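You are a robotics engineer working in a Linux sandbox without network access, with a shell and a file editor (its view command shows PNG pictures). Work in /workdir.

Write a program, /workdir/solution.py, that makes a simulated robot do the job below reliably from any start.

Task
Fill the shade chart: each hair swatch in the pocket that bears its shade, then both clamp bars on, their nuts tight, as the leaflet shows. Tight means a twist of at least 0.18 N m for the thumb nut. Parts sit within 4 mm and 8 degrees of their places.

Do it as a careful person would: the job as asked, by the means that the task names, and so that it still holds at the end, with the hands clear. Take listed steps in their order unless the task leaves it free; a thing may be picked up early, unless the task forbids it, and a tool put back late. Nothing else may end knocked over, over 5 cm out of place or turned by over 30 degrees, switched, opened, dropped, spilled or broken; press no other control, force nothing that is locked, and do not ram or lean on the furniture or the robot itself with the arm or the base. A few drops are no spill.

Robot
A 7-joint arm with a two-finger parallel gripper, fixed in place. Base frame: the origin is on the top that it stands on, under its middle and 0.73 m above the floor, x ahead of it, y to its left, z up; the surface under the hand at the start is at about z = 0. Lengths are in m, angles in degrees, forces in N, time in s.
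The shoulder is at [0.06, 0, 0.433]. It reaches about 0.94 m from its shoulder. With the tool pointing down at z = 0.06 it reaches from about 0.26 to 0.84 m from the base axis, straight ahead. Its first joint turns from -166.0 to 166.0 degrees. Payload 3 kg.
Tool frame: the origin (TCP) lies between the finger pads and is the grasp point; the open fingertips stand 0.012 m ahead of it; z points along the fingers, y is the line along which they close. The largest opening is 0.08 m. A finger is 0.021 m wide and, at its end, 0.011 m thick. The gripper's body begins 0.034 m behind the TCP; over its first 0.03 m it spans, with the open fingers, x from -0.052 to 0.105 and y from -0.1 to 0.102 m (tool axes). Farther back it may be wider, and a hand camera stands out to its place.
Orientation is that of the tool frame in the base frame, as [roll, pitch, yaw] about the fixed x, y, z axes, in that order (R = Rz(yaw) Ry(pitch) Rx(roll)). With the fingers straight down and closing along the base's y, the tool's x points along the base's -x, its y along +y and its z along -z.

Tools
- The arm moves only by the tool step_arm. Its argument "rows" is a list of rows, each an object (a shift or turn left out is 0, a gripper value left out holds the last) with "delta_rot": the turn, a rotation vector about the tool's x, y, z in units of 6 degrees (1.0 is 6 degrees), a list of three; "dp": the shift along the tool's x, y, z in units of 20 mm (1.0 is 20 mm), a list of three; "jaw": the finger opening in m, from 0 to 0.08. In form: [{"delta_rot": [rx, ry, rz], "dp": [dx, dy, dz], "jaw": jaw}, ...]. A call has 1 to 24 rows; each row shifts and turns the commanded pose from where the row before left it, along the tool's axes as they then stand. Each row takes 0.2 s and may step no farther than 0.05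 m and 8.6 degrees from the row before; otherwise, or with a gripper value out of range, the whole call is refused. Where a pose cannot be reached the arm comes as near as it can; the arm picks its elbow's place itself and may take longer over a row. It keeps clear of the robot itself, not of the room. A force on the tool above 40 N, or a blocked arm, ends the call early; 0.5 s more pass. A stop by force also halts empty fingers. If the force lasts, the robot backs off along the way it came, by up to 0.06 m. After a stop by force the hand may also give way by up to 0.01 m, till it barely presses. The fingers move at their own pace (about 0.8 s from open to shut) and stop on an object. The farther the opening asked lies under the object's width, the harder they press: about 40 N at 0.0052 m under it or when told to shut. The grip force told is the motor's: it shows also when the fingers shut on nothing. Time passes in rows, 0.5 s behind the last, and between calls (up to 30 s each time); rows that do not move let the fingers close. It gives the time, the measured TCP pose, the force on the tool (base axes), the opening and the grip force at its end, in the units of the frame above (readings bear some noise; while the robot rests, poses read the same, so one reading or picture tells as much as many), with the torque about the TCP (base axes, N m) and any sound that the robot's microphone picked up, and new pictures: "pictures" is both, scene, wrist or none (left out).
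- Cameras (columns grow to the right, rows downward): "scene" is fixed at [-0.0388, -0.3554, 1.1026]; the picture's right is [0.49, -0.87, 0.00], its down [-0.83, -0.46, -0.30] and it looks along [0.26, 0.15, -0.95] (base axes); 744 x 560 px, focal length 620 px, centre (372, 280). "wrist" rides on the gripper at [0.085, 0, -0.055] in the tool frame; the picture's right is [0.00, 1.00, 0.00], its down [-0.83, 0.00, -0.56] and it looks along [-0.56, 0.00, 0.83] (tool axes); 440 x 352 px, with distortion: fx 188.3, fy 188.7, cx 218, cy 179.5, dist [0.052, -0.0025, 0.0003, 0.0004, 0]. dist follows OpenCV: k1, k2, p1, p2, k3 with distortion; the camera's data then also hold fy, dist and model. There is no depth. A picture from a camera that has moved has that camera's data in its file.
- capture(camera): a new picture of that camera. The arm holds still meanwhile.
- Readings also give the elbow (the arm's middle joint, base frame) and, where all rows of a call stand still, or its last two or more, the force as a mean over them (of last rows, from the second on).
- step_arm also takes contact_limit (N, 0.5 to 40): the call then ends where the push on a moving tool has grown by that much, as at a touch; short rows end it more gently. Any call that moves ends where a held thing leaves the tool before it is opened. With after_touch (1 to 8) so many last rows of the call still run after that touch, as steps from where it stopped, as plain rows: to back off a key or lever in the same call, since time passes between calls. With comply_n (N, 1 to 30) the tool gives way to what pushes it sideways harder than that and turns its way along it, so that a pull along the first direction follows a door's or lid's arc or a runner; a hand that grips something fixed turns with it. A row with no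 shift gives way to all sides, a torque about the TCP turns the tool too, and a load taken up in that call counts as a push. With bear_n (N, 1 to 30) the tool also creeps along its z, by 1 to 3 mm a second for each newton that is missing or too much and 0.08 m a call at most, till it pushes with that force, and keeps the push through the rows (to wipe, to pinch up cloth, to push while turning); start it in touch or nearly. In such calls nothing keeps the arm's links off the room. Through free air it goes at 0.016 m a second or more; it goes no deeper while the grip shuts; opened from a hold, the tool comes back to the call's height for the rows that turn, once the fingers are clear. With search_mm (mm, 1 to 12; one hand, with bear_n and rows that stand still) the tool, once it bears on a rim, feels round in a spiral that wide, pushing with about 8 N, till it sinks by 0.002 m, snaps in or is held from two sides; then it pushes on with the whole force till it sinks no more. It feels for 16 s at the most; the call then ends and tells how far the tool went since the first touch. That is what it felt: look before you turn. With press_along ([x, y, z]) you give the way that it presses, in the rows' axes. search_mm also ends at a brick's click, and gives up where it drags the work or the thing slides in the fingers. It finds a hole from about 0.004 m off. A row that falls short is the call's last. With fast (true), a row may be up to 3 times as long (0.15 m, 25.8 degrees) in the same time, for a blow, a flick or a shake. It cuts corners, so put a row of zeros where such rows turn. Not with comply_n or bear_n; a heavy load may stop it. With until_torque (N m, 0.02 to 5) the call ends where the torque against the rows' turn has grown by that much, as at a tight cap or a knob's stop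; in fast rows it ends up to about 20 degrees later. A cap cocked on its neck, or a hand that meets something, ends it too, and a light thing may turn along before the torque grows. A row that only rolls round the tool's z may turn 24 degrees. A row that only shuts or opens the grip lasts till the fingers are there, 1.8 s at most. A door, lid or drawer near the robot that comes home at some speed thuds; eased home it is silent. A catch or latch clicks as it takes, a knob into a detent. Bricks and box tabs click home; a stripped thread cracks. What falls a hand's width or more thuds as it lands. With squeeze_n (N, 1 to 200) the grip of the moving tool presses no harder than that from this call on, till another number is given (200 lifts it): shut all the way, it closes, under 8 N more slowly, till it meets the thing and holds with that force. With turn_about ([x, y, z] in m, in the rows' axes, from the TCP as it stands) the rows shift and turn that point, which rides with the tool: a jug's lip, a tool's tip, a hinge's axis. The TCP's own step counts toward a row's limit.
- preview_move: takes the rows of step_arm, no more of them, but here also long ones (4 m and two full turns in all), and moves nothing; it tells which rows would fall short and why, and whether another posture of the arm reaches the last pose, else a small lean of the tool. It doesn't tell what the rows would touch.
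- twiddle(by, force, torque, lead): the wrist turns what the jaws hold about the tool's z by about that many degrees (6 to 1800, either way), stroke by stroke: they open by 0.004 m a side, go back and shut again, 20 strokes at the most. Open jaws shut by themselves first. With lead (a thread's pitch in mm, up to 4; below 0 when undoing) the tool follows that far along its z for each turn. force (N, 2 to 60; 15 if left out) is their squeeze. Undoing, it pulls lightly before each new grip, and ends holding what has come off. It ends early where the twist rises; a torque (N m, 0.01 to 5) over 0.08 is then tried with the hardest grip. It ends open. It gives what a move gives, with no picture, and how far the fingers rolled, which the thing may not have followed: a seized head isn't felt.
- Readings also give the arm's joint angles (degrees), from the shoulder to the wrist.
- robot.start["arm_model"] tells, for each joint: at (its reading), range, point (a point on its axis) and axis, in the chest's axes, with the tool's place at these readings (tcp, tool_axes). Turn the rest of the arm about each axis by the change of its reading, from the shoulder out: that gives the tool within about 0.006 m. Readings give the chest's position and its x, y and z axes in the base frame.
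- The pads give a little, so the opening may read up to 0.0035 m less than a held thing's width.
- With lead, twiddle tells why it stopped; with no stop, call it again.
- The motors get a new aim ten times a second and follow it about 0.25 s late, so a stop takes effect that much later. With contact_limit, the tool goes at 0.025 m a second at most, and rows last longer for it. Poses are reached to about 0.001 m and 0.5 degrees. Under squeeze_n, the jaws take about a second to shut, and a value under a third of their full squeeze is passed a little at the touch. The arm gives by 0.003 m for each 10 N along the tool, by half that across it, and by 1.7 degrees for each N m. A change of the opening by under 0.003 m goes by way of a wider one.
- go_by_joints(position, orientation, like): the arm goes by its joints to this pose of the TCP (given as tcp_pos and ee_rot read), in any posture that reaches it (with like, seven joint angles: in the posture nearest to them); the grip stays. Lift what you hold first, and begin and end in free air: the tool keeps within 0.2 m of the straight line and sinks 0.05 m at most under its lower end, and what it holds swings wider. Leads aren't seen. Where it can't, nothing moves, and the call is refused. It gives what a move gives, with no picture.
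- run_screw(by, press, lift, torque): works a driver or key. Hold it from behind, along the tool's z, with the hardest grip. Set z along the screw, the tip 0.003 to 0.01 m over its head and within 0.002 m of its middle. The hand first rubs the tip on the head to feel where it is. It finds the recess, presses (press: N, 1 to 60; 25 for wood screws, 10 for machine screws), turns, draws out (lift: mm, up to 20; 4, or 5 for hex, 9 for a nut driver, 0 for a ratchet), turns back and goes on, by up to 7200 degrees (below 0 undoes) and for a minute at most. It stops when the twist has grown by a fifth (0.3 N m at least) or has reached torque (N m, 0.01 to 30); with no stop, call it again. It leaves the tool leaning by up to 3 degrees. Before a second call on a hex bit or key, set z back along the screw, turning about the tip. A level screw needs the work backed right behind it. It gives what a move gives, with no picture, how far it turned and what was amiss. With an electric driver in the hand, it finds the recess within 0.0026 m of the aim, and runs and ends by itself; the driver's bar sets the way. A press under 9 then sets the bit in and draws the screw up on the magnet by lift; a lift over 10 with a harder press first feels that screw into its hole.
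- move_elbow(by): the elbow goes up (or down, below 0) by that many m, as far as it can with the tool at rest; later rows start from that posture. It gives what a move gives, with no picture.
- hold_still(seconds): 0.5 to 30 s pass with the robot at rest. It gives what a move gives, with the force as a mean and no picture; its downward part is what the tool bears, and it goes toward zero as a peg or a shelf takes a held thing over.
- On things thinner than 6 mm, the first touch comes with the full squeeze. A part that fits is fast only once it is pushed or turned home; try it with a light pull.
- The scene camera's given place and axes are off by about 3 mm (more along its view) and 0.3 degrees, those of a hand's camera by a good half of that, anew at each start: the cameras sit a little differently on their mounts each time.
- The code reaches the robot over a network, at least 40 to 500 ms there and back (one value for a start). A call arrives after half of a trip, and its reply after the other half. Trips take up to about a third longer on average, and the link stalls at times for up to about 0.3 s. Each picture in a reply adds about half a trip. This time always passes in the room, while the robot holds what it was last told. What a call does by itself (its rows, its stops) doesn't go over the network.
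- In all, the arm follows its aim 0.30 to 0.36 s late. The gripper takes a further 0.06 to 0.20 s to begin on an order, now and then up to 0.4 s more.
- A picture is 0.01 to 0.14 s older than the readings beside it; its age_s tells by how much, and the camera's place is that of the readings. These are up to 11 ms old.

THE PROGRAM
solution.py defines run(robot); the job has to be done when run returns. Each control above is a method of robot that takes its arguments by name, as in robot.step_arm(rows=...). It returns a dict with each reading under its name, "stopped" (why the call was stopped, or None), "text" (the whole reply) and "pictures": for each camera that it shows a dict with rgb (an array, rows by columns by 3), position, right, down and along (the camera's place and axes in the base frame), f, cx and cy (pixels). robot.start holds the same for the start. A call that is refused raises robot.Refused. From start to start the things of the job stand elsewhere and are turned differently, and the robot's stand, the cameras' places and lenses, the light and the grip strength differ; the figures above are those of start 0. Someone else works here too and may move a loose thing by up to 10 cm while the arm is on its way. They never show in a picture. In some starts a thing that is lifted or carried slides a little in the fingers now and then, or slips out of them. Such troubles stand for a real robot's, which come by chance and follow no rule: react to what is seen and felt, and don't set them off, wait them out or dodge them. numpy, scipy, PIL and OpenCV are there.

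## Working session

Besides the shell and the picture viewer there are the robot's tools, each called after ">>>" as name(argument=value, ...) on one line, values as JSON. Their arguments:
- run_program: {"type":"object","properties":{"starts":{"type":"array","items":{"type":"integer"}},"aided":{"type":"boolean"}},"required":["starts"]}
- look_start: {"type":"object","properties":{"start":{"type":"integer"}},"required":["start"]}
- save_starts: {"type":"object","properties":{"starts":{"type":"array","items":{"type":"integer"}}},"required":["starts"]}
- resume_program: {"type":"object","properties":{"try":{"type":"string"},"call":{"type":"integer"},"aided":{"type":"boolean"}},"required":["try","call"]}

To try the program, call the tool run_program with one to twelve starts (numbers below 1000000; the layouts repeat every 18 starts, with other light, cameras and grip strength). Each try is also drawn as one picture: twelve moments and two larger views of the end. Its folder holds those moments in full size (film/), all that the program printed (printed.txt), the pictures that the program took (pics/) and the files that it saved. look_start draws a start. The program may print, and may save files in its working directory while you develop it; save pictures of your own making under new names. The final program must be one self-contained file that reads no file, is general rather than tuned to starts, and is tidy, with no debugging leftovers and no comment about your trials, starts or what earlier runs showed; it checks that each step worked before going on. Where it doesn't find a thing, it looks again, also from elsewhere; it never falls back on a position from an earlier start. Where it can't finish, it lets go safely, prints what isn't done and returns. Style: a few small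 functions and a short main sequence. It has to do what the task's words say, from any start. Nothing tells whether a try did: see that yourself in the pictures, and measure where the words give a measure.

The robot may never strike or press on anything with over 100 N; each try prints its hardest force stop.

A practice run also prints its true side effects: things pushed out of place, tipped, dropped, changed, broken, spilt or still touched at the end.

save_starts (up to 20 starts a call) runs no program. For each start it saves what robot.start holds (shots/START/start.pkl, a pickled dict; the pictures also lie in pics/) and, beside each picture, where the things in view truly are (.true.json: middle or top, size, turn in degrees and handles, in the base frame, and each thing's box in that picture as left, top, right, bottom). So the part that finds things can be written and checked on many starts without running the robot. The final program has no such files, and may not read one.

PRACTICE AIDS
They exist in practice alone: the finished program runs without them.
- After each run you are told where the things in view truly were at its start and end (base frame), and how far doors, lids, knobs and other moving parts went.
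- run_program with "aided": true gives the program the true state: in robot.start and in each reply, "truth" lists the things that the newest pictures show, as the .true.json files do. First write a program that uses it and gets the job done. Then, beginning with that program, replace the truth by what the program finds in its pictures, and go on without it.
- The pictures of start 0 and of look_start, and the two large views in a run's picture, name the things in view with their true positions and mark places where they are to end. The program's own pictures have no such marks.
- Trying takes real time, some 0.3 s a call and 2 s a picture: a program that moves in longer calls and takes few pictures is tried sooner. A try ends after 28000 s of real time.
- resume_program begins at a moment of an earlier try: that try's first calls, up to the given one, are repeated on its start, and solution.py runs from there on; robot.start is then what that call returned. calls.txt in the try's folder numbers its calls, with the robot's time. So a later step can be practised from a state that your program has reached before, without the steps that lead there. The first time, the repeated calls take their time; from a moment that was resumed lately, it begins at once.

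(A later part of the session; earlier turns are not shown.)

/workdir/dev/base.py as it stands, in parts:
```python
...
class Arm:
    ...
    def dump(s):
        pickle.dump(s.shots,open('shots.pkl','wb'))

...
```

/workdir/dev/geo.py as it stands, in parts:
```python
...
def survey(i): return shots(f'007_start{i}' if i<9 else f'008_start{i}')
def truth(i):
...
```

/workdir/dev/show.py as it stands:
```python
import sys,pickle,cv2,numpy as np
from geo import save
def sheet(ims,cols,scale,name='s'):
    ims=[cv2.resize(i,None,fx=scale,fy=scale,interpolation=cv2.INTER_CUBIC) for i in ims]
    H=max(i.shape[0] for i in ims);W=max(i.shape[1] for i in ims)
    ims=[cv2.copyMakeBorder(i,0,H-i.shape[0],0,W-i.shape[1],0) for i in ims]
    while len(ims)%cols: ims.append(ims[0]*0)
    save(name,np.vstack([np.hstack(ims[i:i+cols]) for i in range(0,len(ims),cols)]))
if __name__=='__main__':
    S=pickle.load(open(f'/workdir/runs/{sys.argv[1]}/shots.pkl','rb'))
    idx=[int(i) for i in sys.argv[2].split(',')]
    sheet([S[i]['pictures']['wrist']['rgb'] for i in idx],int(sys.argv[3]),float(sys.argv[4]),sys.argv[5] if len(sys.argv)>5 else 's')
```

```bash
mkdir -p /workdir/dev/src; cd /workdir/dev; cat > src/a_model.py <<'E'
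"""Fills the hair shade chart: twelve swatches, two clamp bars, two thumb nuts.

Poses are 4 x 4 matrices in the base frame, lengths are in m and angles in degrees. A part's own
frame stands on its underside: in the middle of a swatch's tag with the loop along -x, in the
middle of a bar with x along it, on the axis of a nut. The chart's frame stands on the table
between its two rows, with x away from the robot.
"""
import itertools
from dataclasses import dataclass

import cv2
import numpy as np
from scipy.ndimage import gaussian_filter1d, map_coordinates, maximum_filter
from scipy.optimize import least_squares, linear_sum_assignment
from scipy.spatial import ConvexHull
from scipy.spatial.transform import Rotation

MM = 0.001


# ---------------------------------------------------------------- poses and boxes

def level(x=0., y=0., z=0., heading=0.):
    """The pose of something that lies level."""
    pose = np.eye(4)
    pose[:3, :3] = Rotation.from_euler('z', heading, degrees=True).as_matrix()
    pose[:3, 3] = x, y, z
    return pose


def twist(shift=(0, 0, 0), turn=(0, 0, 0)):
    """The pose made by a shift and a rotation vector."""
    pose = level(*shift)
    pose[:3, :3] = Rotation.from_rotvec(turn, degrees=True).as_matrix()
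    return pose


def hand_pose(x, y, z, heading, lean=0.):
    """Fingers down, the camera looking along the heading, the wrist leaning that way too."""
    return level(x, y, z, heading) @ twist(turn=(0, 180 + lean, 0))


def raised(pose, height):
    return level(z=height) @ pose


def heading_of(pose):
    """The heading of a level pose or of a hand pose."""
    return np.degrees(np.arctan2(-pose[0, 1], pose[1, 1]))


def turn_of(pose):
    return Rotation.from_matrix(pose[:3, :3]).as_rotvec(degrees=True)


def between(first, second):
    """The second pose in the frame of the first."""
    return np.linalg.inv(first) @ second


def apart(first, second):
    return np.linalg.norm(first[:2, 3] - second[:2, 3])


def wrapped(angle):
    return (angle + 180) % 360 - 180


def placed(pose, points):
    return np.asarray(points) @ pose[:3, :3].T + pose[:3, 3]


def lattice(xs, ys, zs):
    """All points with these coordinates in mm."""
    return np.stack(np.meshgrid(xs, ys, zs, indexing='ij'), -1).reshape(-1, 3) * MM


def boxes(*spans):
    """Boxes from (x0, x1, y0, y1, z0, z1) in mm, each as the map of the unit cube onto it."""
    ends = np.reshape(spans, (-1, 3, 2)) * MM
    return np.array([level(*e.mean(1)) @ np.diag([*np.ptp(e, axis=1) / 2, 1]) for e in ends])


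def corners(box):
    return placed(box, list(itertools.product((-1, 1), repeat=3)))


def clearance(first, second):
    """The least gap between two sets of boxes, by separating axes; below 0 they overlap."""
    first, second = first.reshape(-1, 4, 4), second.reshape(-1, 4, 4)
    radius = [np.linalg.norm(b[:, :3, :3], axis=(1, 2)) for b in (first, second)]
    offset = first[:, None, :3, 3] - second[None, :, :3, 3]
    i, j = np.nonzero(np.linalg.norm(offset, axis=2) < radius[0][:, None] + radius[1] + 0.05)
    if not len(i):
        return 0.05
    a, b = first[i, :3, :3].swapaxes(1, 2), second[j, :3, :3].swapaxes(1, 2)
    axes = np.concatenate([a, b, np.cross(a[:, :, None], b[:, None]).reshape(-1, 9, 3)], 1)
    axes /= np.linalg.norm(axes, axis=2, keepdims=True) + 1e-15
    reach = np.abs(axes @ np.concatenate([a, b], 1).swapaxes(1, 2)).sum(2)
    gaps = np.abs(axes @ offset[i, j, :, None])[..., 0] - reach
    return np.where(reach > 1e-4, gaps, -1).max(1).min()


# ---------------------------------------------------------------- the things of the job

ROWS = (52.5, -52.5)
POCKETS = [(x, y) for x in ROWS for y in (114, 76, 38, -38, -76, -114)]
PINS = (143.5, -143.5)
BOARD = (-128.6, 109.8, -164, 164, 0, 10)
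CHART = boxes(BOARD, (-21, 1, -185, 185, 0, 5),
              *[(x - 10, x + 10, -127, 127, 10, 16) for x in ROWS],
              *[(x - 6.5, x + 6.5, y - 6.5, y + 6.5, 10, 29) for x in ROWS for y in (0, *PINS)],
              *[(x - 3, x + 3, y - 3, y + 3, 29, 43 if y else 53) for x in ROWS for y in (0, *PINS)])
LEAFLET = np.concatenate([level(side * 0.097) @ twist(turn=(0, -side * 20, 0))
                          @ boxes((-3, 3, -210, 210, 0, 283)) for side in (-1, 1)])
SHAPES = {'swatch': boxes((-7, 7, -9, 9, 0, 18), (-25, -7, -7, 7, 0, 13), (-63, -25, -13, 13, 0, 14)),
          'bar': boxes((-153, 153, -8, 8, 0, 12)),
          'nut': boxes((-13, 13, -13, 13, 0, 18))}

SHOULDER = np.array([0.06, 0.])
STAND = boxes((-200, 145, -130, 220, 70, 100), (-100, 135, -95, 95, 100, 500),
              (-200, -120, 90, 170, 100, 1100))
HAND = boxes((-52, 35, -100, 102, -64, -34), (30, 105, -30, 30, -90, -34), (-55, 55, -55, 55, -300, -64))


def fingers(opening):
    inner = opening / MM / 2
    return boxes(*[(-10.5, 10.5, *sorted((side * inner, side * (inner + thick))), *reach)
                   for side in (-1, 1) for thick, reach in ((11, (-6, 12)), (17, (-18, -6)), (25, (-34, -18)))])


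@dataclass(eq=False)
class Part:
    kind: str
    pose: np.ndarray
    score: float = 0.
    colour: np.ndarray = None

    def boxes(self):
        return self.pose @ SHAPES[self.kind]


E
cat > src/b_vision.py <<'E'
# ---------------------------------------------------------------- pictures

def tool_pose(reply):
    pose = level(*reply['tcp_pos'])
    pose[:3, :3] = Rotation.from_euler('xyz', reply['ee_rot'], degrees=True).as_matrix()
    return pose


def ramp(values, low, high):
    return np.clip((values - low) / (high - low), 0, 1)


class View:
    """A picture of the hand camera. Colours are (log brightness, log green/red, log green/blue)."""

    def __init__(self, reply, mount):
        self.lens = lens = reply['pictures']['wrist']
        self.tool = tool_pose(reply)
        self.nominal = level(*lens['position'])
        self.nominal[:3, :3] = Rotation.from_matrix(
            np.column_stack([lens['right'], lens['down'], lens['along']])).as_matrix()
        self.mount = mount
        self.rgb = lens['rgb'].astype(np.float32)
        log = np.log(cv2.GaussianBlur(self.rgb, (0, 0), 0.6) + 4)
        self.colour = np.dstack([log.mean(2), log[..., 1] - log[..., 0], log[..., 1] - log[..., 2]])
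        self.free = 1 - self.cover(self.tool @ fingers(reply['finger_gap']), 3)
        self.free[-20:] = 0

    def pixels(self, points):
        """Columns and rows of points of the room; those behind the camera land far outside."""
        x, y, z = np.moveaxis(placed(np.linalg.inv(self.nominal @ self.mount), points), -1, 0)
        z = np.maximum(z, 0.4 * np.hypot(x, y) + 1e-6)
        x, y = x / z, y / z
        k1, k2, p1, p2, k3 = self.lens['dist']
        r = x * x + y * y
        radial = 1 + r * (k1 + r * (k2 + r * k3))
        x, y = (x * radial + 2 * p1 * x * y + p2 * (r + 2 * x * x),
                y * radial + 2 * p2 * x * y + p1 * (r + 2 * y * y))
        return np.stack([self.lens['cx'] + self.lens['f'] * x, self.lens['cy'] + self.lens['fy'] * y], -1)

    def sample(self, image, points):
        """The image's values at a table (rows, columns, 3) of points; 0 outside the picture."""
        return cv2.remap(image, self.pixels(points).astype(np.float32), None, cv2.INTER_LINEAR)

    def cover(self, solids, margin=0):
        """The mask of the pixels that these boxes cover, grown by a margin in pixels."""
        mask = np.zeros(self.rgb.shape[:2], np.uint8)
        steps = np.linspace(-1, 1, 9) / MM
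        for box in solids:
            hull = cv2.convexHull(self.pixels(placed(box, lattice(steps, steps, steps))).round().astype(np.int32))
            cv2.fillConvexPoly(mask, hull, 1)
        return cv2.dilate(mask, np.ones((2 * margin + 1,) * 2, np.uint8)).astype(np.float32)

    def against(self, tint):
        """The colours relative to those of the surface of this tint around each pixel."""
        tinted = self.colour - np.float32([0, *tint])
        weight = (np.linalg.norm(tinted[..., 1:], axis=2) < 0.05) * self.free

        def spread(image):
            return cv2.GaussianBlur(image, (0, 0), 9) + 0.02 * cv2.blur(image, (121, 121)) + 1e-4 * image.mean()
        tinted[..., 0] -= spread(weight * tinted[..., 0]) / (spread(weight) + 1e-12)
        return tinted


def ground(frame, xs, ys, z):
    """A table of points on a level plane; xs and ys are in m."""
    return placed(frame, np.dstack([*np.meshgrid(xs, ys, indexing='ij'), np.full((len(xs), len(ys)), z)]))


def mosaic(views, images, points):
    """The images laid onto the points, each trusted most right below its camera, and where any shows."""
    total, weights = 0, 1e-12
    for view, image in zip(views, images):
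        ray = points - view.nominal[:3, 3]
        weight = (view.sample(view.free, points) > 0.99) * (ray[..., 2] ** 2 / (ray ** 2).sum(2)) ** 4
        total, weights = total + weight * view.sample(image, points), weights + weight
    return (total / weights).astype(np.float32), weights > 1e-4


def table_tint(views):
    """The commonest tint around the robot."""
    points = ground(level(), np.arange(0, 0.6, 0.005), np.arange(-0.5, 0.5, 0.005), 0)
    maps = [mosaic(views, [view.colour[..., k].copy() for view in views], points) for k in (1, 2)]
    tints = np.column_stack([image[seen] for image, seen in maps])
    tint = np.median(tints, 0)
    for width in (0.1, 0.05, 0.03):
        tint = np.median(tints[np.linalg.norm(tints - tint, axis=1) < width], 0)
    return tint


def off_table(colour):
    return np.maximum(ramp(np.linalg.norm(colour[..., 1:], axis=-1), 0.05, 0.13), 0)


def whiteness(colour):
    return ramp(colour[..., 0], 0.05, 0.35) * ramp(np.linalg.norm(colour[..., 1:] - np.float32([-0.15, -0.08]), axis=-1), 0.2, 0.1) * off_table(colour)


def pinkness(colour):
    return ramp(np.linalg.norm(colour[..., 1:] - np.float32([-0.8, -0.43]), axis=-1), 0.6, 0.25)


def darkness(colour):
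    return ramp(colour[..., 0], -0.3, -0.65) * ramp(np.linalg.norm(colour[..., 1:], axis=-1), 0.5, 0.35)


def match_level(views, images, template, size, z, headings, centre, reach, cell):
    """Yields (score, pose) of the best place for each heading of a template(x, y) on a plane."""
    xs, ys = (np.arange(-s, s + cell / 2, cell) for s in size)
    pattern = template(*np.meshgrid(xs / MM, ys / MM, indexing='ij')).astype(np.float32)
    span = np.arange(-reach - max(size), reach + max(size), cell)
    image, _ = mosaic(views, images, ground(level(*centre), span, span, z))
    for heading in headings:
        turn = cv2.getRotationMatrix2D((-span[0] / cell,) * 2, -heading, 1)
        scores = cv2.matchTemplate(cv2.warpAffine(image, turn, image.shape), pattern, cv2.TM_CCORR)
        i, j = np.unravel_index(scores.argmax(), scores.shape)
        yield scores[i, j] / pattern[pattern > 0].sum(), level(*centre, 0, heading) @ level(span[i] + size[0], span[j] + size[1])


# ---------------------------------------------------------------- fitting models to edges

def find_edges(view, image, points, tangents, brighter, span, least):
    """Looks across each model edge for the steepest rise of the image toward its brighter side.

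    Gives the points whose edge was found, the pixels found and the edges' normals in the picture.
    """
    pixel = view.pixels(points)
    along, across = (view.pixels(points + 1e-4 * way) - pixel for way in (tangents, brighter))
    normal = along[:, ::-1] * (1, -1) / (np.linalg.norm(along, axis=1, keepdims=True) + 1e-12)
    scale = (normal * across).sum(1, keepdims=True) / 1e-4
    normal *= np.sign(scale)
    steps = np.arange(-16, 16.1, 0.25)
    line = pixel[:, None] + steps[:, None] * normal[:, None]
    where = [line[..., 1], line[..., 0]]
    rise = gaussian_filter1d(map_coordinates(image, where, order=1, mode='nearest'), 2.5, order=1) * 4
    rise[(np.abs(steps) > np.maximum(1.5, span * np.abs(scale))) | (map_coordinates(view.free, where, order=1) < 0.99)] = 0
    best = rise.argmax(1).clip(1, len(steps) - 2)
    left, peak, right = (rise[np.arange(len(best)), best + k] for k in (-1, 0, 1))
    found = (peak > least) & (left > 0) & (right > 0)
    offset = steps[best] + 0.125 * (left - right) / np.minimum(left - 2 * peak + right, -1e-9)
    return found, (pixel + offset[:, None] * normal)[found], normal[found]


def chart_edges():
    """Points on the outlines of the board and of its colour patches, with the way to the white side."""
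    x0, x1, y0, y1, _, z = BOARD
    edges = [(lattice([x0], np.linspace(y0 + 4, y1 - 4, 20), [z]), (1, 0, 0)),
             (lattice([x1], np.linspace(y0 + 4, y1 - 4, 20), [z]), (-1, 0, 0))]
    edges += [(lattice([-110, -100, -90, -80, 15, 25, 75, 85, 95, 105], [y], [z]), (0, -np.sign(y), 0)) for y in (y0, y1)]
    for x, y in POCKETS:
        edges.append((lattice([x + 24], y + np.linspace(-11, 11, 5), [z]), (1, 0, 0)))
        edges += [(lattice([x + 18, x + 21], [y + 15 * side], [z]), (0, side, 0)) for side in (-1, 1)]
    return (np.concatenate([points for points, _ in edges]),
            np.concatenate([np.tile(way, (len(points), 1)) for points, way in edges]))


def fit_chart(views, chart, spans, stiffness):
    """Refines the chart's pose and the camera's seat on its mount; gives both and the share of edges that fit."""
    points, white = chart_edges()
    mount = views[0].mount

    def poses(x):
        return chart @ level(x[0] * MM, x[1] * MM, 0, x[2]), mount @ twist(x[3:6] * MM, x[6:])

    def misfit(x):
        pose, seat = poses(x)
        errors = []
        for view, (found, pixel, normal) in zip(views, seen):
            view.mount = seat
            errors.append(((view.pixels(placed(pose, points[found])) - pixel) * normal).sum(1))
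        return np.concatenate(errors + [stiffness * x[3:6] / 2, stiffness * x[6:] / 0.2])

    x = np.zeros(9)
    for span in spans:
        pose = poses(x)[0]
        way = white @ pose[:3, :3].T
        seen = [find_edges(view, view.rgb.min(2), placed(pose, points), np.cross(way, (0, 0, 1)), way, span, 6)
                for view in views]
        x = least_squares(misfit, x, loss='cauchy', f_scale=0.3).x
    errors = np.abs(misfit(x)[:-6])
    return *poses(x), (errors < 0.5).sum() / max(len(errors), 100)


def find_chart(views, tint):
    """The rough pose of the white board with its two dark rows, and how well it matches."""
    def template(x, y):
        board = (x > BOARD[0]) & (x < BOARD[1]) & (y > BOARD[2]) & (y < BOARD[3])
        dark = np.any([(np.abs(x - px - 8) < 16) & (np.abs(y - py) < 15) for px, py in POCKETS], axis=0)
        return np.where(board, np.where(dark, -1., 1.), -2.)
    images = [whiteness(view.against(tint)) for view in views]
    return max(match_level(views, images, template, (0.148, 0.184), 0.01, range(-90, 91, 2), (0.3, 0), 0.3, 0.004),
               key=lambda match: match[0])


def pocket_shades(views, chart, tint):
    """The colour of the patch at each pocket, relative to the white board beside it."""
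    shades = []
    for x, y in POCKETS:
        patch = placed(chart, lattice([x + 19, x + 20.5], np.linspace(y - 9, y + 9, 5), [10]))[None]
        board = placed(chart, lattice([x + 42, x - 25], np.linspace(y - 9, y + 9, 5), [10]))[None]
        readings = [np.median(view.sample(view.colour, patch)[0], 0) - np.median(view.sample(view.colour, board)[0], 0)
                    for view in views if min(view.sample(view.free, p).min() for p in (patch, board)) > 0.99]
        shades.append(np.median(readings, 0))
    return np.array(shades)
E
cat > build.sh <<'E'
cd /workdir/dev; cat src/*.py > sol.py
E
sh build.sh; cat > v1.py <<'E'
from sol import *
import geo,time,pickle
np.set_printoptions(precision=3,suppress=True,linewidth=200)
out={}
for i in range(18):
    t0=time.time()
    V=[View(s,np.eye(4)) for s in geo.survey(i)]
    tint=table_tint(V)
    sc,ch=find_chart(V,tint)
    c2,m,q=fit_chart(V,ch,(.006,.004,.002,.002),1.)
    print(i,tint,round(sc,2),ch[:2,3],round(heading_of(ch),1),'->',c2[:2,3]*1e3,round(heading_of(c2),2),m[:3,3]*1e3,turn_of(m),round(q,2),round(time.time()-t0,1))
    out[i]=(tint,c2,m)
pickle.dump(out,open('charts.pkl','wb'))
E
python v1.py
```

```text
0 [0.096 0.172] 0.64 [ 0.308 -0.095] -10.0 -> [308.491 -92.158] -10.4 [2.392 0.057 0.891] [-0.035  0.012  0.008] 0.94 1.9
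1 [0.06  0.174] 0.66 [ 0.308 -0.091] -10.0 -> [308.333 -91.583] -10.25 [-0.62  -0.205  1.174] [-0.252  0.234 -0.015] 0.95 1.8
2 [0.088 0.151] 0.65 [ 0.308 -0.091] -10.0 -> [306.973 -91.768] -10.22 [ 1.67  -0.773  2.688] [ 0.002 -0.104  0.003] 0.87 1.9
3 [-0.023  0.193] 0.55 [ 0.312 -0.095] -10.0 -> [308.41  -92.722] -10.34 [ 0.719 -2.402  0.014] [-0.162  0.082  0.038] 0.93 1.9
4 [0.042 0.168] 0.65 [ 0.308 -0.095] -10.0 -> [306.71  -93.071] -10.42 [ 0.212 -2.2    2.5  ] [-0.009  0.134  0.022] 0.98 1.8
5 [0.101 0.131] 0.65 [ 0.308 -0.095] -10.0 -> [306.651 -93.669] -10.27 [-0.55  -0.53   5.794] [ 0.015  0.158 -0.007] 0.9 1.9
6 [0.063 0.158] 0.6 [ 0.312 -0.026] -10.0 -> [308.729 -22.91 ] -10.02 [ 0.049 -0.462 -1.579] [ 0.002  0.853 -0.401] 0.85 1.7
7 [0.116 0.132] 0.65 [ 0.312 -0.092] -10.0 -> [309.391 -92.725] -10.17 [ 1.478  0.319 -0.329] [ 0.011 -0.104  0.003] 0.89 2.1
8 [0.076 0.172] 0.6 [ 0.308 -0.022] -10.0 -> [308.253 -22.284] -10.34 [ 0.048 -0.063 -0.627] [-0.003 -0.08  -0.009] 0.96 1.9
9 [0.071 0.198] 0.6 [ 0.312 -0.026] -10.0 -> [307.175 -24.286] -10.66 [ 0.154 -3.041  1.378] [ 0.013 -0.021  0.339] 0.94 2.2
10 [0.081 0.173] 0.66 [ 0.312 -0.095] -10.0 -> [307.904 -93.69 ] -10.27 [ 0.021 -0.331 -2.057] [0.032 0.335 0.01 ] 0.86 2.2
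11 [0.093 0.155] 0.6 [ 0.308 -0.026] -10.0 -> [307.201 -24.686] -10.42 [0.04  0.428 1.765] [0.003 0.036 0.293] 0.97 2.7
12 [0.148 0.119] 0.65 [ 0.308 -0.091] -10.0 -> [308.021 -91.873] -10.45 [-0.014  0.023 -0.074] [-0.228  0.114  0.012] 0.88 2.0
13 [0.117 0.088] 0.61 [ 0.312 -0.022] -10.0 -> [307.675 -23.662] -10.59 [-0.864  0.115 -0.278] [ 0.255  0.106 -0.011] 0.9 2.2
14 [0.079 0.158] 0.61 [ 0.308 -0.022] -10.0 -> [308.214 -22.76 ] -10.34 [ 0.324 -0.677  4.399] [0.017 0.157 0.026] 0.84 1.6
15 [0.068 0.167] 0.63 [ 0.308 -0.095] -10.0 -> [306.336 -94.848] -10.47 [ 0.144 -0.748  2.063] [-0.039  0.015  0.016] 0.93 1.5
16 [0.093 0.129] 0.67 [0.284 0.153] 34.0 -> [282.499 153.251] 34.94 [ 1.162 -0.855  2.221] [ 0.019 -0.052 -0.003] 0.93 1.6
17 [0.099 0.124] 0.65 [ 0.308 -0.091] -10.0 -> [306.562 -91.23 ] -10.25 [-0.144  0.705  5.338] [ 0.009 -0.043 -0.16 ] 0.81 1.9
```

```bash
cd /workdir/dev; cat > v2.py <<'E'
from sol import *
import geo,time,pickle
from show import sheet
g=lambda a:np.dstack([np.clip(a*255,0,255)]*3).astype(np.uint8)
out=[]
for i,k in ((3,1),(3,2),(3,3),(13,1)):
    V=[View(s,np.eye(4)) for s in geo.survey(i)]
    tint=table_tint(V);v=V[k];c=v.against(tint)
    out+=[v.lens['rgb'],g(c[...,1]*2+.5),g(c[...,2]*2+.5),g(off_table(c)*v.free)]
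sheet(out,4,1,'s1')
E
python v2.py
```

```text
(no output)
```

View /workdir/dev/s1.png

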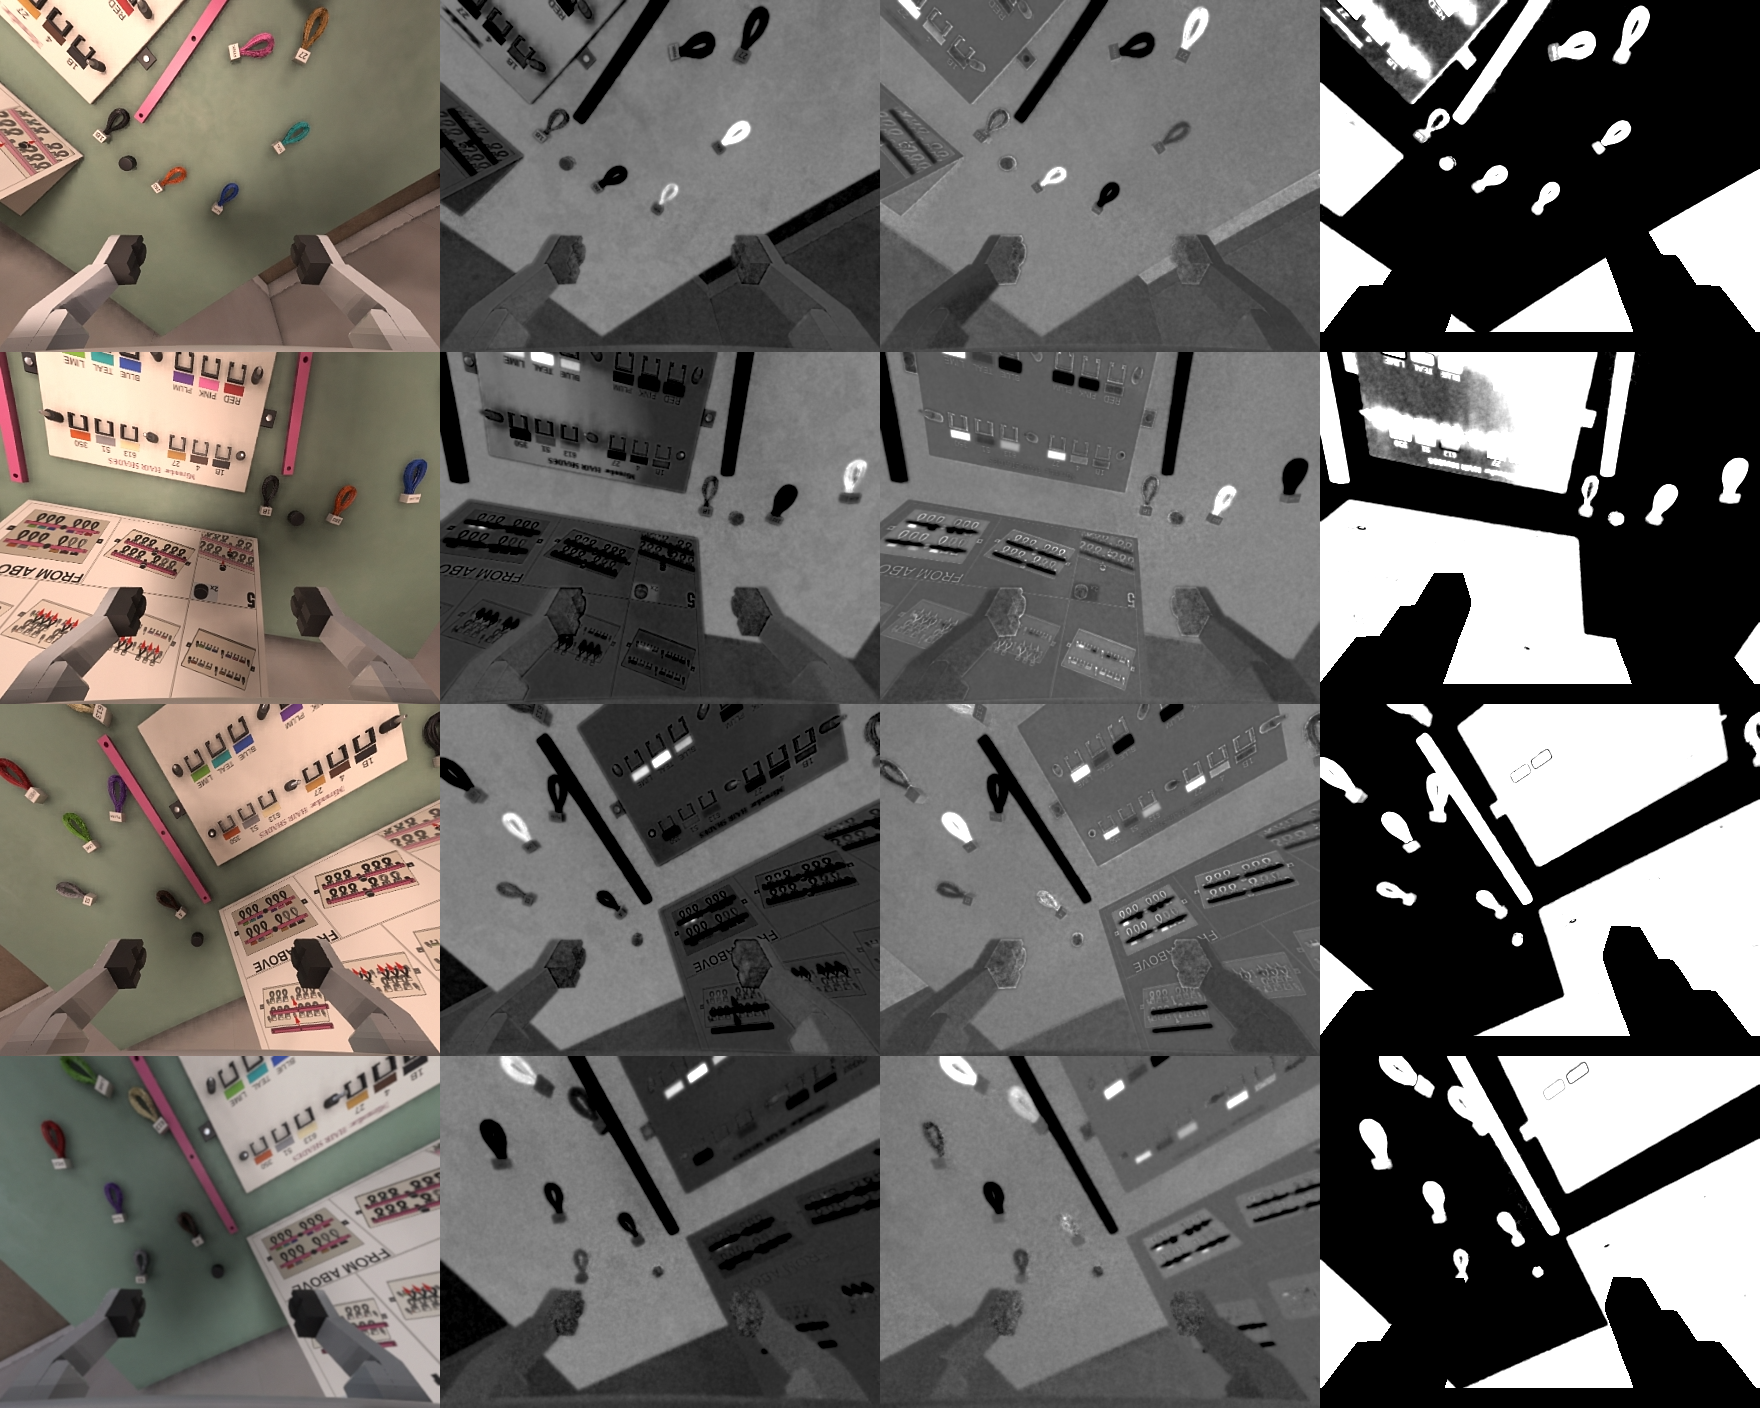

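```bash
cd /workdir/dev; python - <<'E'
s=open('src/b_vision.py').read()
s=s.replace('''        tinted = self.colour - np.float32([0, *tint])
        weight''','''        tinted = self.colour - np.float32([0, *tint])
        tinted[(self.rgb.max(2) > 245) & (self.rgb.min(2) > 150), 1:] = WHITE
        weight''')
s=s.replace('''def tool_pose(reply):''','''WHITE, PINK = np.float32([-0.15, -0.08]), np.float32([-0.8, -0.43])


def tool_pose(reply):''')
a=s.index('def off_table');b=s.index('def match_level')
s=s[:a]+'''def tint_gap(colour, tint):
    return np.linalg.norm(colour[..., 1:] - np.float32(tint), axis=-1)


def off_table(colour):
    return ramp(tint_gap(colour, 0), 0.05, 0.13)


def whiteness(colour):
    return ramp(colour[..., 0], 0.05, 0.35) * ramp(tint_gap(colour, WHITE), 0.2, 0.1) * off_table(colour)


def pinkness(colour):
    return ramp(tint_gap(colour, PINK), 0.6, 0.25)


def darkness(colour):
    return ramp(colour[..., 0], -0.3, -0.65) * ramp(tint_gap(colour, WHITE), 0.35, 0.2) * ramp(tint_gap(colour, 0), 0.03, 0.09)


'''+s[b:]
s+='''

def find_leaflet(views, tint, chart):
    """The pose of the leaflet, from the line on which its front stands behind the chart."""
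    def template(x, y):
        return np.where((x > 0) & (np.abs(y) < 210), 1., -1.)
    images = [off_table(view.against(tint)) for view in views]
    headings = heading_of(chart) + np.arange(-30, 31, 2)
    _, foot = max(match_level(views, images, template, (0.016, 0.232), 0, headings, (chart @ level(0.2))[:2, 3], 0.1, 0.004),
                  key=lambda match: match[0])
    return foot @ level(0.097)


# ---------------------------------------------------------------- finding the loose parts

def mirrored(half, z):
    return np.array([(x, side * y, z) for x, y in half for side in (-1, 1)]) * MM


def ring(radius, z, count=12):
    angles = np.arange(count) * 2 * np.pi / count
    return np.column_stack([radius * np.cos(angles), radius * np.sin(angles), np.full(count, z)]) * MM


LOOP = mirrored([(-20, 4), (-26, 5.5), (-32, 7), (-38, 8.3), (-44, 9), (-50, 8.3), (-55, 6), (-58, 2)], 9)
BY_LOOP = mirrored([(-17, 11), (-25, 14), (-33, 16.5), (-42, 18), (-51, 17.5), (-59, 14.5), (-65, 9), (-68, 3), (-44, 0)], 8)
TAG = lattice([-5.5, 0, 5.5], [-7.5, -4, 0, 4, 7.5], [18])
BY_TAG = np.concatenate([lattice([10], [-7, 0, 7], [18]), lattice([-4, 4], [-13, 13], [16])])


def spread_out(places, points):
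    """The points of a model at each of several places (x, y, heading)."""
    cos, sin = np.cos(np.radians(places[:, 2:])), np.sin(np.radians(places[:, 2:]))
    return np.dstack([places[:, :1] + cos * points[:, 0] - sin * points[:, 1],
                      places[:, 1:2] + sin * points[:, 0] + cos * points[:, 1], 0 * cos + points[:, 2]])


def climb(score, place, steps):
    """Moves a place (x, y, heading) uphill on a score, in ever finer steps."""
    moves = np.array(list(itertools.product((0, -1, 1, -2, 2), repeat=3))) * steps
    for scale in (1, 1, 0.5, 0.25, 0.1):
        scores = score(place + scale * moves)
        place = place + scale * moves[scores.argmax()]
    return scores.max(), place


def peaks(view, image, z, blur, least):
    """The places on a level plane where the blurred image has a summit."""
    span = np.arange(-1.5, 1.5, 0.006) * view.nominal[2, 3]
    points = ground(level(*view.nominal[:2, 3]), span, span, z)
    plan = cv2.GaussianBlur(view.sample(image, points), (0, 0), blur / (span[1] - span[0]))
    return points[(plan == maximum_filter(plan, 9)) & (plan > least)][:, :2]


def steepness(view, pose):
    """1 for a thing right below the camera, less for one that is seen at a slant."""
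    ray = view.nominal[:3, 3] - pose[:3, 3]
    return ray[2] / np.linalg.norm(ray)


def find_swatches(view, colour, hair, white):
    """Swatches: a loop where the hair image is high, at a tag where the white image is."""
    def score(places):
        loop, by_loop, tag, by_tag = (view.sample(image, spread_out(places, points)).mean(1) for image, points in
                                      ((hair, LOOP), (hair, BY_LOOP), (white, TAG), (white, BY_TAG)))
        return np.maximum(loop - 0.7 * by_loop, 0) * np.sqrt(np.maximum(tag - 0.4 * by_tag, 0))

    found, headings = [], np.arange(0, 360, 6)
    for image, z, blur, lever in ((white, 0.016, 0.005, 0), (hair, 0.009, 0.01, 0.042)):
        for x, y in peaks(view, image, z, blur, 0.3):
            places = np.column_stack([x + lever * np.cos(np.radians(headings)), y + lever * np.sin(np.radians(headings)), headings])
            scores = score(places)
            if scores.max() > 0.15:
                best, (x, y, heading) = climb(score, places[scores.argmax()], (0.0015, 0.0015, 2.5))
                pose = level(x, y, 0, heading)
                if best > 0.45 and view.sample(view.free, placed(pose, [*BY_TAG, *BY_LOOP])[None]).mean() > 0.85:
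                    shade = np.median(view.sample(colour, placed(pose, LOOP)[None])[0], 0)
                    found.append(Part('swatch', pose, best * steepness(view, pose), shade))
    return found


def find_nuts(view, dark):
    inside = np.concatenate([ring(5, 18), ring(10, 18), ring(10, 9)])

    def score(places):
        return (view.sample(dark, spread_out(places, inside)).mean(1)
                - view.sample(dark, spread_out(places, around)).mean(1))

    found = []
    for x, y in peaks(view, dark, 0.012, 0.007, 0.5):
        toward = view.nominal[:2, 3] - (x, y)
        around = ring(17, 0, 24)
        around[:, 2] = np.where(around[:, :2] @ toward > 0, 0, 0.018)
        best, (x, y, _) = climb(score, np.array([x, y, 0]), (0.0015, 0.0015, 0))
        pose = level(x, y)
        if best > 0.65 and view.sample(view.free, placed(pose, around)[None]).min() > 0.99:
            found.append(Part('nut', pose, best * steepness(view, pose)))
    return found


def find_bars(views, images, centre, reach):
    """The long pink strips within reach of a centre, the best first."""
    def template(x, y):
        return np.where((np.abs(x) < 153) & (np.abs(y) < 8), 1., np.where(np.abs(x) < 153, -0.3, -2.))
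    matches = match_level(views, images, template, (0.162, 0.018), 0.01, np.arange(-90, 90, 1.5), centre, reach, 0.003)
    score, pose = max(matches, key=lambda match: match[0])
    if score < 0.5:
        return []
    bar = Part('bar', pose, score)
    return [bar] + find_bars(views, [image * (1 - view.cover(bar.boxes(), 3)) for view, image in zip(views, images)], centre, reach)


def distinct(parts):
    """The best of each group of sightings that lie on one another."""
    kept = []
    for part in sorted(parts, key=lambda part: -part.score):
        if all(clearance(part.boxes(), other.boxes()) > -0.007 for other in kept):
            kept.append(part)
    return kept
'''
open('src/b_vision.py','w').write(s)
E
sh build.sh; cat > v3.py <<'E'
from sol import *
import geo,time,pickle,sys
np.set_printoptions(precision=2,suppress=True,linewidth=200)
C=pickle.load(open('charts.pkl','rb'));out={}
for i in (map(int,sys.argv[1:]) if len(sys.argv)>1 else range(18)):
    t0=time.time();tint,chart,m=C[i]
    V=[View(s,m) for s in geo.survey(i)];T=geo.truth(i)
    lf=find_leaflet(V,tint,chart)
    cols=[v.against(tint) for v in V]
    us=[v.free*(1-v.cover(np.concatenate([chart@CHART,lf@LEAFLET,STAND]),1)) for v in V]
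    bars=find_bars(V,[pinkness(c)*u for c,u in zip(cols,us)],(.3,0),.4)
    t1=time.time()
    sw=[];nu=[]
    for v,c,u in zip(V,cols,us):
        u=u*(1-v.cover(np.concatenate([b.boxes() for b in bars])))
        w=whiteness(c)
        sw+=find_swatches(v,c,off_table(c)*(1-w)*u,w*u)
        nu+=find_nuts(v,darkness(c)*u)
    sw=distinct(sw);nu=[p for p in distinct([Part('swatch',s.pose,9) for s in sw]+nu) if p.kind=='nut']
    r=between(chart,lf)
    print(i,'leaf',r[:2,3]*1e3,round(heading_of(r)),len(bars),len(sw),len(nu),round(t1-t0,1),round(time.time()-t1,1))
    used=[];txt=''
    for k,t in T.items():
        if k=='leaflet': continue
        P=level(*t['centre'][:2],0,t['yaw']+(90 if 'swatch' in k else 0))@level(.028 if 'swatch' in k else 0)
        L=sw if 'swatch' in k else bars if 'bar' in k else nu
        p=min(L,key=lambda p:apart(p.pose,P));e=between(P,p.pose)
        if apart(p.pose,P)>.02: print('   MISSING',k,P[:2,3]);continue
        used.append(p);p.name=k
        if apart(p.pose,P)>.005 or p.score<.45 or ('nut' not in k and abs(heading_of(e))>5): print('   ',k,e[:2,3]*1e3,round(heading_of(e)),round(p.score,2))
    for p in sw+bars+nu:
        if p not in used: print('   FALSE',p.kind,p.pose[:2,3],round(p.score,2),p.colour)
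    out[i]=(lf,bars,sw,nu,pocket_shades(V,chart,tint))
if len(sys.argv)==1: pickle.dump(out,open('parts.pkl','wb'))
E
python v3.py
```

```text
0 leaf [289.   0.] 0 2 11 2 4.1 66.3
    clamp bar[0.35 0.11] [8.67 0.53] 0 0.83
   MISSING pink hair swatch [0.21 0.13]
numpy/_core/fromnumeric.py:3860: RuntimeWarning: Mean of empty slice.
  return _methods._mean(a, axis=axis, dtype=dtype,
numpy/_core/_methods.py:144: RuntimeWarning: invalid value encountered in scalar divide
  ret = ret.dtype.type(ret / rcount)
Traceback (most recent call last):
  File "/workdir/dev/v3.py", line 33, in <module>
    out[i]=(lf,bars,sw,nu,pocket_shades(V,chart,tint))
                          ~~~~~~~~~~~~~^^^^^^^^^^^^^^
  File "/workdir/dev/sol.py", line 354, in pocket_shades
    return np.array(shades)
           ~~~~~~~~^^^^^^^^
ValueError: setting an array element with a sequence. The requested array has an inhomogeneous shape after 1 dimensions. The detected shape was (12,) + inhomogeneous part.
```

```bash
cd /workdir/dev; sed -i 's/,pocket_shades(V,chart,tint))/)/' v3.py; python -m cProfile -s tottime v3.py 0 2>&1 | head -25
```

```text
0 leaf [289.   0.] 0 2 11 2 3.4 71.7
    clamp bar[0.35 0.11] [8.67 0.53] 0 0.83
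   MISSING pink hair swatch [0.21 0.13]
         11517109 function calls (11500227 primitive calls) in 76.877 seconds

   Ordered by: internal time

   ncalls  tottime  percall  cumtime  percall filename:lineno(function)
   118622   21.966    0.000   44.041    0.000 sol.py:174(pixels)
   118320    9.640    0.000   13.177    0.000 sol.py:385(spread_out)
   118888    8.412    0.000    8.451    0.000 sol.py:69(placed)
   118467    3.881    0.000    3.881    0.000 {remap}
   118639    3.082    0.000    6.064    0.000 _linalg.py:557(inv)
   118780    2.485    0.000    2.705    0.000 shape_base.py:380(stack)
   148248    2.180    0.000    2.180    0.000 {method 'reduce' of 'numpy.ufunc' objects}
   118491    2.160    0.000    4.693    0.000 _methods.py:117(_mean)
   237628    1.821    0.000    2.594    0.000 numeric.py:1420(normalize_axis_tuple)
   118344    1.741    0.000    3.219    0.000 _shape_base_impl.py:676(dstack)
   118793    1.329    0.000    4.528    0.000 numeric.py:1482(moveaxis)
        5    1.221    0.244   59.889   11.978 sol.py:415(find_swatches)
   118344    1.031    0.000    1.369    0.000 shape_base.py:139(atleast_3d)
    27070    0.957    0.000   56.892    0.002 sol.py:417(score)
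      391    0.903    0.002    0.903    0.002 {matchTemplate}
   237458    0.803    0.000    0.803    0.000 {method 'astype' of 'numpy.ndarray' objects}
   118491    0.729    0.000    0.872    0.000 _methods.py:75(_count_reduce_items)
```

```bash
cd /workdir/dev; python - <<'E'
s=open('src/b_vision.py').read()
a=s.index('def peaks');b=s.index('def steepness')
s=s[:a]+'''def spots(view, image, z, size):
    """The places on a level plane where the image has a bright spot of about this size."""
    span = np.arange(-1.5, 1.5, 0.006) * view.nominal[2, 3]
    points = ground(level(*view.nominal[:2, 3]), span, span, z)
    plan, blur = view.sample(image, points), size / 3 / (span[1] - span[0])
    plan = cv2.GaussianBlur(plan, (0, 0), blur) - cv2.GaussianBlur(plan, (0, 0), 3 * blur)
    return points[(plan == maximum_filter(plan, 9)) & (plan > 0.26)][:, :2]


'''+s[b:]
s=s.replace('''for image, z, blur, lever in ((white, 0.016, 0.005, 0), (hair, 0.009, 0.01, 0.042)):
        for x, y in peaks(view, image, z, blur, 0.3):''','''for image, z, size, lever in ((white, 0.016, 0.016, 0), (hair, 0.009, 0.03, 0.042)):
        for x, y in spots(view, image, z, size):''')
s=s.replace('peaks(view, dark, 0.012, 0.007, 0.5)','spots(view, dark, 0.012, 0.024)')
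open('src/b_vision.py','w').write(s)
E
sh build.sh; python v3.py
```

```text
0 leaf [289.   0.] 0 2 11 2 2.8 2.6
    clamp bar[0.35 0.11] [8.67 0.53] 0 0.83
   MISSING pink hair swatch [0.21 0.13]
1 leaf [289.   0.] 0 2 12 2 3.8 3.2
    black hair swatch [-1.16  2.41] 5 0.89
   MISSING grey hair swatch [ 0.36 -0.54]
   FALSE swatch [0.8  0.08] 0.26 [-0.01 -0.16 -0.07]
2 leaf [289.   0.] 0 2 15 2 3.8 3.6
   FALSE swatch [0.37 0.59] 0.34 [-0.38 -0.27  0.03]
   FALSE swatch [0.84 0.17] 0.33 [-0.11 -0.16 -0.09]
   FALSE swatch [ 0.72 -0.49] 0.27 [-0.04 -0.16 -0.09]
3 leaf [289.   0.] 0 1 16 2 2.8 3.5
   MISSING clamp bar[0.26 0.12] [0.26 0.12]
    clamp bar[ 0.28 -0.31] [5.17 1.59] -1 0.75
   FALSE swatch [0.36 0.12] 0.61 [ 0.22 -0.52 -0.3 ]
   FALSE swatch [0.27 0.13] 0.57 [ 0.18 -0.58 -0.31]
   FALSE swatch [0.84 0.16] 0.28 [-0.14 -0.15 -0.08]
   FALSE swatch [0.8  0.08] 0.26 [-0.   -0.17 -0.07]
4 leaf [289.   0.] 0 2 12 2 3.4 3.4
    clamp bar[0.31 0.11] [ 5.64 -0.73] 0 0.81
5 leaf [289.   0.] 0 2 13 2 3.8 3.1
   FALSE swatch [0.84 0.16] 0.29 [-0.09 -0.17 -0.09]
6 leaf [289.   0.] 0 2 12 2 3.6 3.4
7 leaf [289.   0.] 0 2 13 2 3.8 3.2
   FALSE swatch [0.79 0.05] 0.27 [-0.17 -0.16 -0.08]
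8 leaf [285.   4.] 0 2 12 2 3.2 2.8
9 leaf [289.   0.] 0 2 12 2 3.2 3.2
   MISSING cream hair swatch [ 0.19 -0.2 ]
    blue hair swatch [ 0.64 -5.19] 7 0.56
   FALSE swatch [0.83 0.19] 0.31 [-0.04 -0.15 -0.07]
10 leaf [289.   0.] 0 2 12 2 3.2 3.4
11 leaf [285.23   5.03] -2 2 14 2 3.4 3.1
    blue hair swatch [ 0.42 -9.69] -4 0.53
    clamp bar[ 0.26 -0.21] [ 4.8  -2.92] 0 0.81
   FALSE swatch [0.82 0.18] 0.3 [-0.05 -0.15 -0.07]
   FALSE swatch [0.55 0.64] 0.3 [-0.19 -0.17 -0.11]
12 leaf [289.   0.] 0 2 11 2 3.6 3.0
   MISSING pink hair swatch [0.26 0.12]
13 leaf [281.   8.] 0 2 12 2 2.9 2.6
    grey hair swatch [-3.25 -4.84] 0 0.75
    blue hair swatch [ 1.85 -4.72] 4 0.56
14 leaf [289.   0.] 0 2 12 2 2.4 2.7
    orange hair swatch [-2.03 -0.78] -9 0.52
15 leaf [289.   0.] 0 2 11 2 2.6 2.7
   MISSING pink hair swatch [0.23 0.17]
16 leaf [289.  16.] 0 2 12 2 2.4 1.9
17 leaf [289.   0.] 0 2 13 2 2.3 2.8
    grey hair swatch [-4.05  3.05] 0 0.72
   MISSING pink hair swatch [0.22 0.18]
   FALSE swatch [0.84 0.16] 0.28 [-0.11 -0.16 -0.08]
   FALSE swatch [0.8  0.08] 0.27 [-0.01 -0.18 -0.08]
```

```bash
cd /workdir/dev; cat > src/c_motion.py <<'E'


# ---------------------------------------------------------------- moving

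class Setback(Exception):
    """A step did not come off; the text says what was seen or felt."""


def polar(pose, roll=45.):
    """A hand pose as (azimuth, radius, height, roll, lean), its roll within half a turn of the one given."""
    x, y = pose[:2, 3] - SHOULDER
    azimuth, heading = np.degrees(np.arctan2(y, x)), heading_of(pose)
    forward, _, up = level(heading=-heading)[:3, :3] @ pose[:3, 2]
    return np.array([azimuth, np.hypot(x, y), pose[2, 3], roll + wrapped(heading - azimuth - roll),
                     np.degrees(np.arctan2(-forward, -up))])


def from_polar(azimuth, radius, z, roll, lean):
    x, y = SHOULDER + radius * np.array([np.cos(np.radians(azimuth)), np.sin(np.radians(azimuth))])
    return hand_pose(x, y, z, azimuth + roll, lean)


def sweep(stations):
    """The poses of a move round the shoulder through polar stations, easing in and out."""
    stations = np.array(stations)
    legs = np.diff(stations, axis=0)
    arc = np.radians(legs[:, 0]) * np.maximum(stations[1:, 1], stations[:-1, 1])
    rows = np.maximum(np.linalg.norm([arc, legs[:, 1], legs[:, 2]], axis=0) / 0.04,
                      np.hypot(legs[:, 0] + legs[:, 3], legs[:, 4]) / 8) + 1e-6
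    marks = np.r_[0, np.cumsum(rows)]
    pace = np.r_[0.5, np.ones(max(0, int(np.ceil(marks[-1] - 1.1)))), 0.5, 0.1]
    times = np.cumsum(pace) / pace.sum() * marks[-1]
    return [from_polar(*(np.interp(t, marks, column) for column in stations.T)) for t in times]


def line(start, goal, stride):
    """The poses of a straight move."""
    step = between(start, goal)
    count = int(max(np.linalg.norm(step[:3, 3]) / stride, np.linalg.norm(turn_of(step)) / 8) + 1 - 1e-6)
    return [start @ twist(step[:3, 3] * k / count, turn_of(step) * k / count) for k in range(1, count + 1)] or [goal]


class Arm:
    """Keeps track of the commanded pose, so that moves can be given as poses in the base frame."""

    def __init__(self, robot):
        self.robot = robot
        self.take(robot.start)

    def take(self, reply, aim=None):
        self.reply, self.pose, self.gap = reply, tool_pose(reply), reply['finger_gap']
        self.aim = self.pose if aim is None else aim

    def rows(self, poses):
        steps = [between(first, second) for first, second in zip([self.aim, *poses], poses)]
        return [{'dp': (step[:3, 3] / 0.02).tolist(), 'delta_rot': (turn_of(step) / 6).tolist()} for step in steps]

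    def follow(self, poses, jaw=None, picture=False, **options):
        """Runs through the poses; tells whether the hand got to the last one."""
        for first in range(0, len(poses), 24):
            part = poses[first:first + 24]
            rows = self.rows(part)
            if jaw is not None:
                rows[0]['jaw'] = float(jaw)
            if picture and first + 24 >= len(poses):
                options['pictures'] = 'wrist'
            reply = self.robot.step_arm(rows=rows, **options)
            error = between(part[-1], tool_pose(reply))
            arrived = not (reply['stopped'] or any('out of reach' in key for key in reply)
                           or np.linalg.norm(error[:3, 3]) > 0.012 or np.linalg.norm(turn_of(error)) > 4)
            self.take(reply, part[-1] if arrived else None)
            if not arrived:
                return False
        return True

    def reaches(self, poses):
        """Whether the arm could run through the poses."""
        stride = len(poses) // 23 + 1
        reply = self.robot.preview_move(rows=self.rows(poses[::-stride][::-1]))
        return 'every row is in reach' in reply['text']

    def station(self):
        return polar(self.aim, -self.reply['joint angles'][6])

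    def grip(self, opening, picture=False):
        self.follow([self.aim] * 2, opening, picture)

    def trim(self, goal, within=0.00025):
        """Shifts the hand till it reads the goal's x and y; the small error of its turn stays."""
        for _ in range(4):
            error = goal[:3, 3] - self.pose[:3, 3]
            if np.linalg.norm(error[:2]) < within:
                break
            self.aim = level(*-error) @ self.aim
            self.follow([level(*error) @ self.aim] * 2)
        self.aim = self.aim.copy()
        self.aim[:3, 3] = self.pose[:3, 3]


def routes(start, goal):
    """Ways between two polar stations: the direct one, then by ever higher arcs round the robot."""
    yield sweep([start, goal])
    for z, radius in itertools.product((0.1, 0.16, 0.24, 0.33), (0.31, 0.26, 0.36)):
        for share in (0.25, 0.):
            first, second = start + share * (goal - start), goal + share * (start - goal)
            first[1:3] = second[1:3] = radius, z
            yield sweep([start, first, second, goal])
E
cat > x2.py <<'E'


import pickle
LOG=[]
def say(a,*t):
    r=a.reply
    print(*t,'|',np.round(a.pose[:3,3]*1e3,1),'err',np.round((a.pose[:3,3]-a.aim[:3,3])*1e3,1),np.round(turn_of(between(a.aim,a.pose)),1),'F',r['wrist_force'],'gap',a.gap,r['stopped'],'t',r['clock'],'q',np.round(r['joint angles']).astype(int),flush=True)
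def go(a,goal,jaw=None,picture=False):
    ok=a.follow(sweep([a.station(),polar(goal)])+([goal] if picture else []),jaw,picture)
    if picture: LOG.append(a.reply)
    say(a,'go',ok)
def run(robot):
    a=Arm(robot);np.set_printoptions(suppress=True,precision=3,linewidth=200)
    try:
        s=a.station();s[2]=max(s[2],.31);a.follow(sweep([a.station(),s]),0)
        order=[-80,-48,-16,16,48,80]
        if s[0]>0: order=order[::-1]
        for az in order: go(a,from_polar(az,.42,.31,0,25),picture=True)
        V=[View(r,np.eye(4)) for r in LOG];tint=table_tint(V);sc,chart=find_chart(V,tint)
        chart,m,q=fit_chart(V,chart,(.006,.004,.002),1.)
        go(a,raised(chart@hand_pose(.03,0,0,0,20),.31))
        for x,y,z,h,l in ((.06,0,.17,0,20),(0,.08,.1,90,15),(0,-.08,.1,-90,15),(.05,-.07,.08,0,15),(.05,.07,.08,0,15),(-.03,0,.09,0,15)):
            go(a,chart@hand_pose(x,y,z,h,l),picture=True)
        T={}
        for r in LOG:
            for t in r['truth']: T[t['name']+str(t['centre'][:2])]=t
        go(a,chart@hand_pose(0.02,0,.1,0,15))
        def test(G):
            H=raised(G,.1-G[2,3]);w=polar(H)[3]
            if not -112<w<200: return '-'
            return 'Y' if a.reaches(sweep([a.station(),polar(raised(H,.04))])[::2]+[H,raised(G,.03),G]) else 'n'
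        for k,t in T.items():
            if 'swatch' in k:
                P=level(*t['centre'][:2],0,t['yaw']+90)@level(.028)
                if polar(P@hand_pose(0,0,0,0))[1]>.36: continue
                print(k[:6],P[:2,3],round(heading_of(P)),[''.join(test(P@hand_pose(0,0,.023,f,l)) for l in (0,15,22,30,38)) for f in (0,180)],[round(1e3*clearance(P@hand_pose(0,0,.023,0,l)@HAND,STAND)) for l in (0,15,22,30,38)])
        for x,y in POCKETS[6:]:
            print((x,y),[''.join(test(chart@hand_pose(x*MM,y*MM,.031,f,l)) for l in (0,10,15,20,25,30)) for f in (0,180)],[round(1e3*clearance(chart@hand_pose(x*MM,y*MM,.031,0,l)@HAND,STAND)) for l in (0,10,15,20,25,30)])
        print('stud',''.join(test(chart@hand_pose(-.0525,0,.055,h,0)) for h in range(-120,200,20)))
    finally:
        pickle.dump(LOG,open('shots.pkl','wb'))
E
sh build.sh; cat sol.py x2.py > ../solution.py
```

```text
(no output)
```

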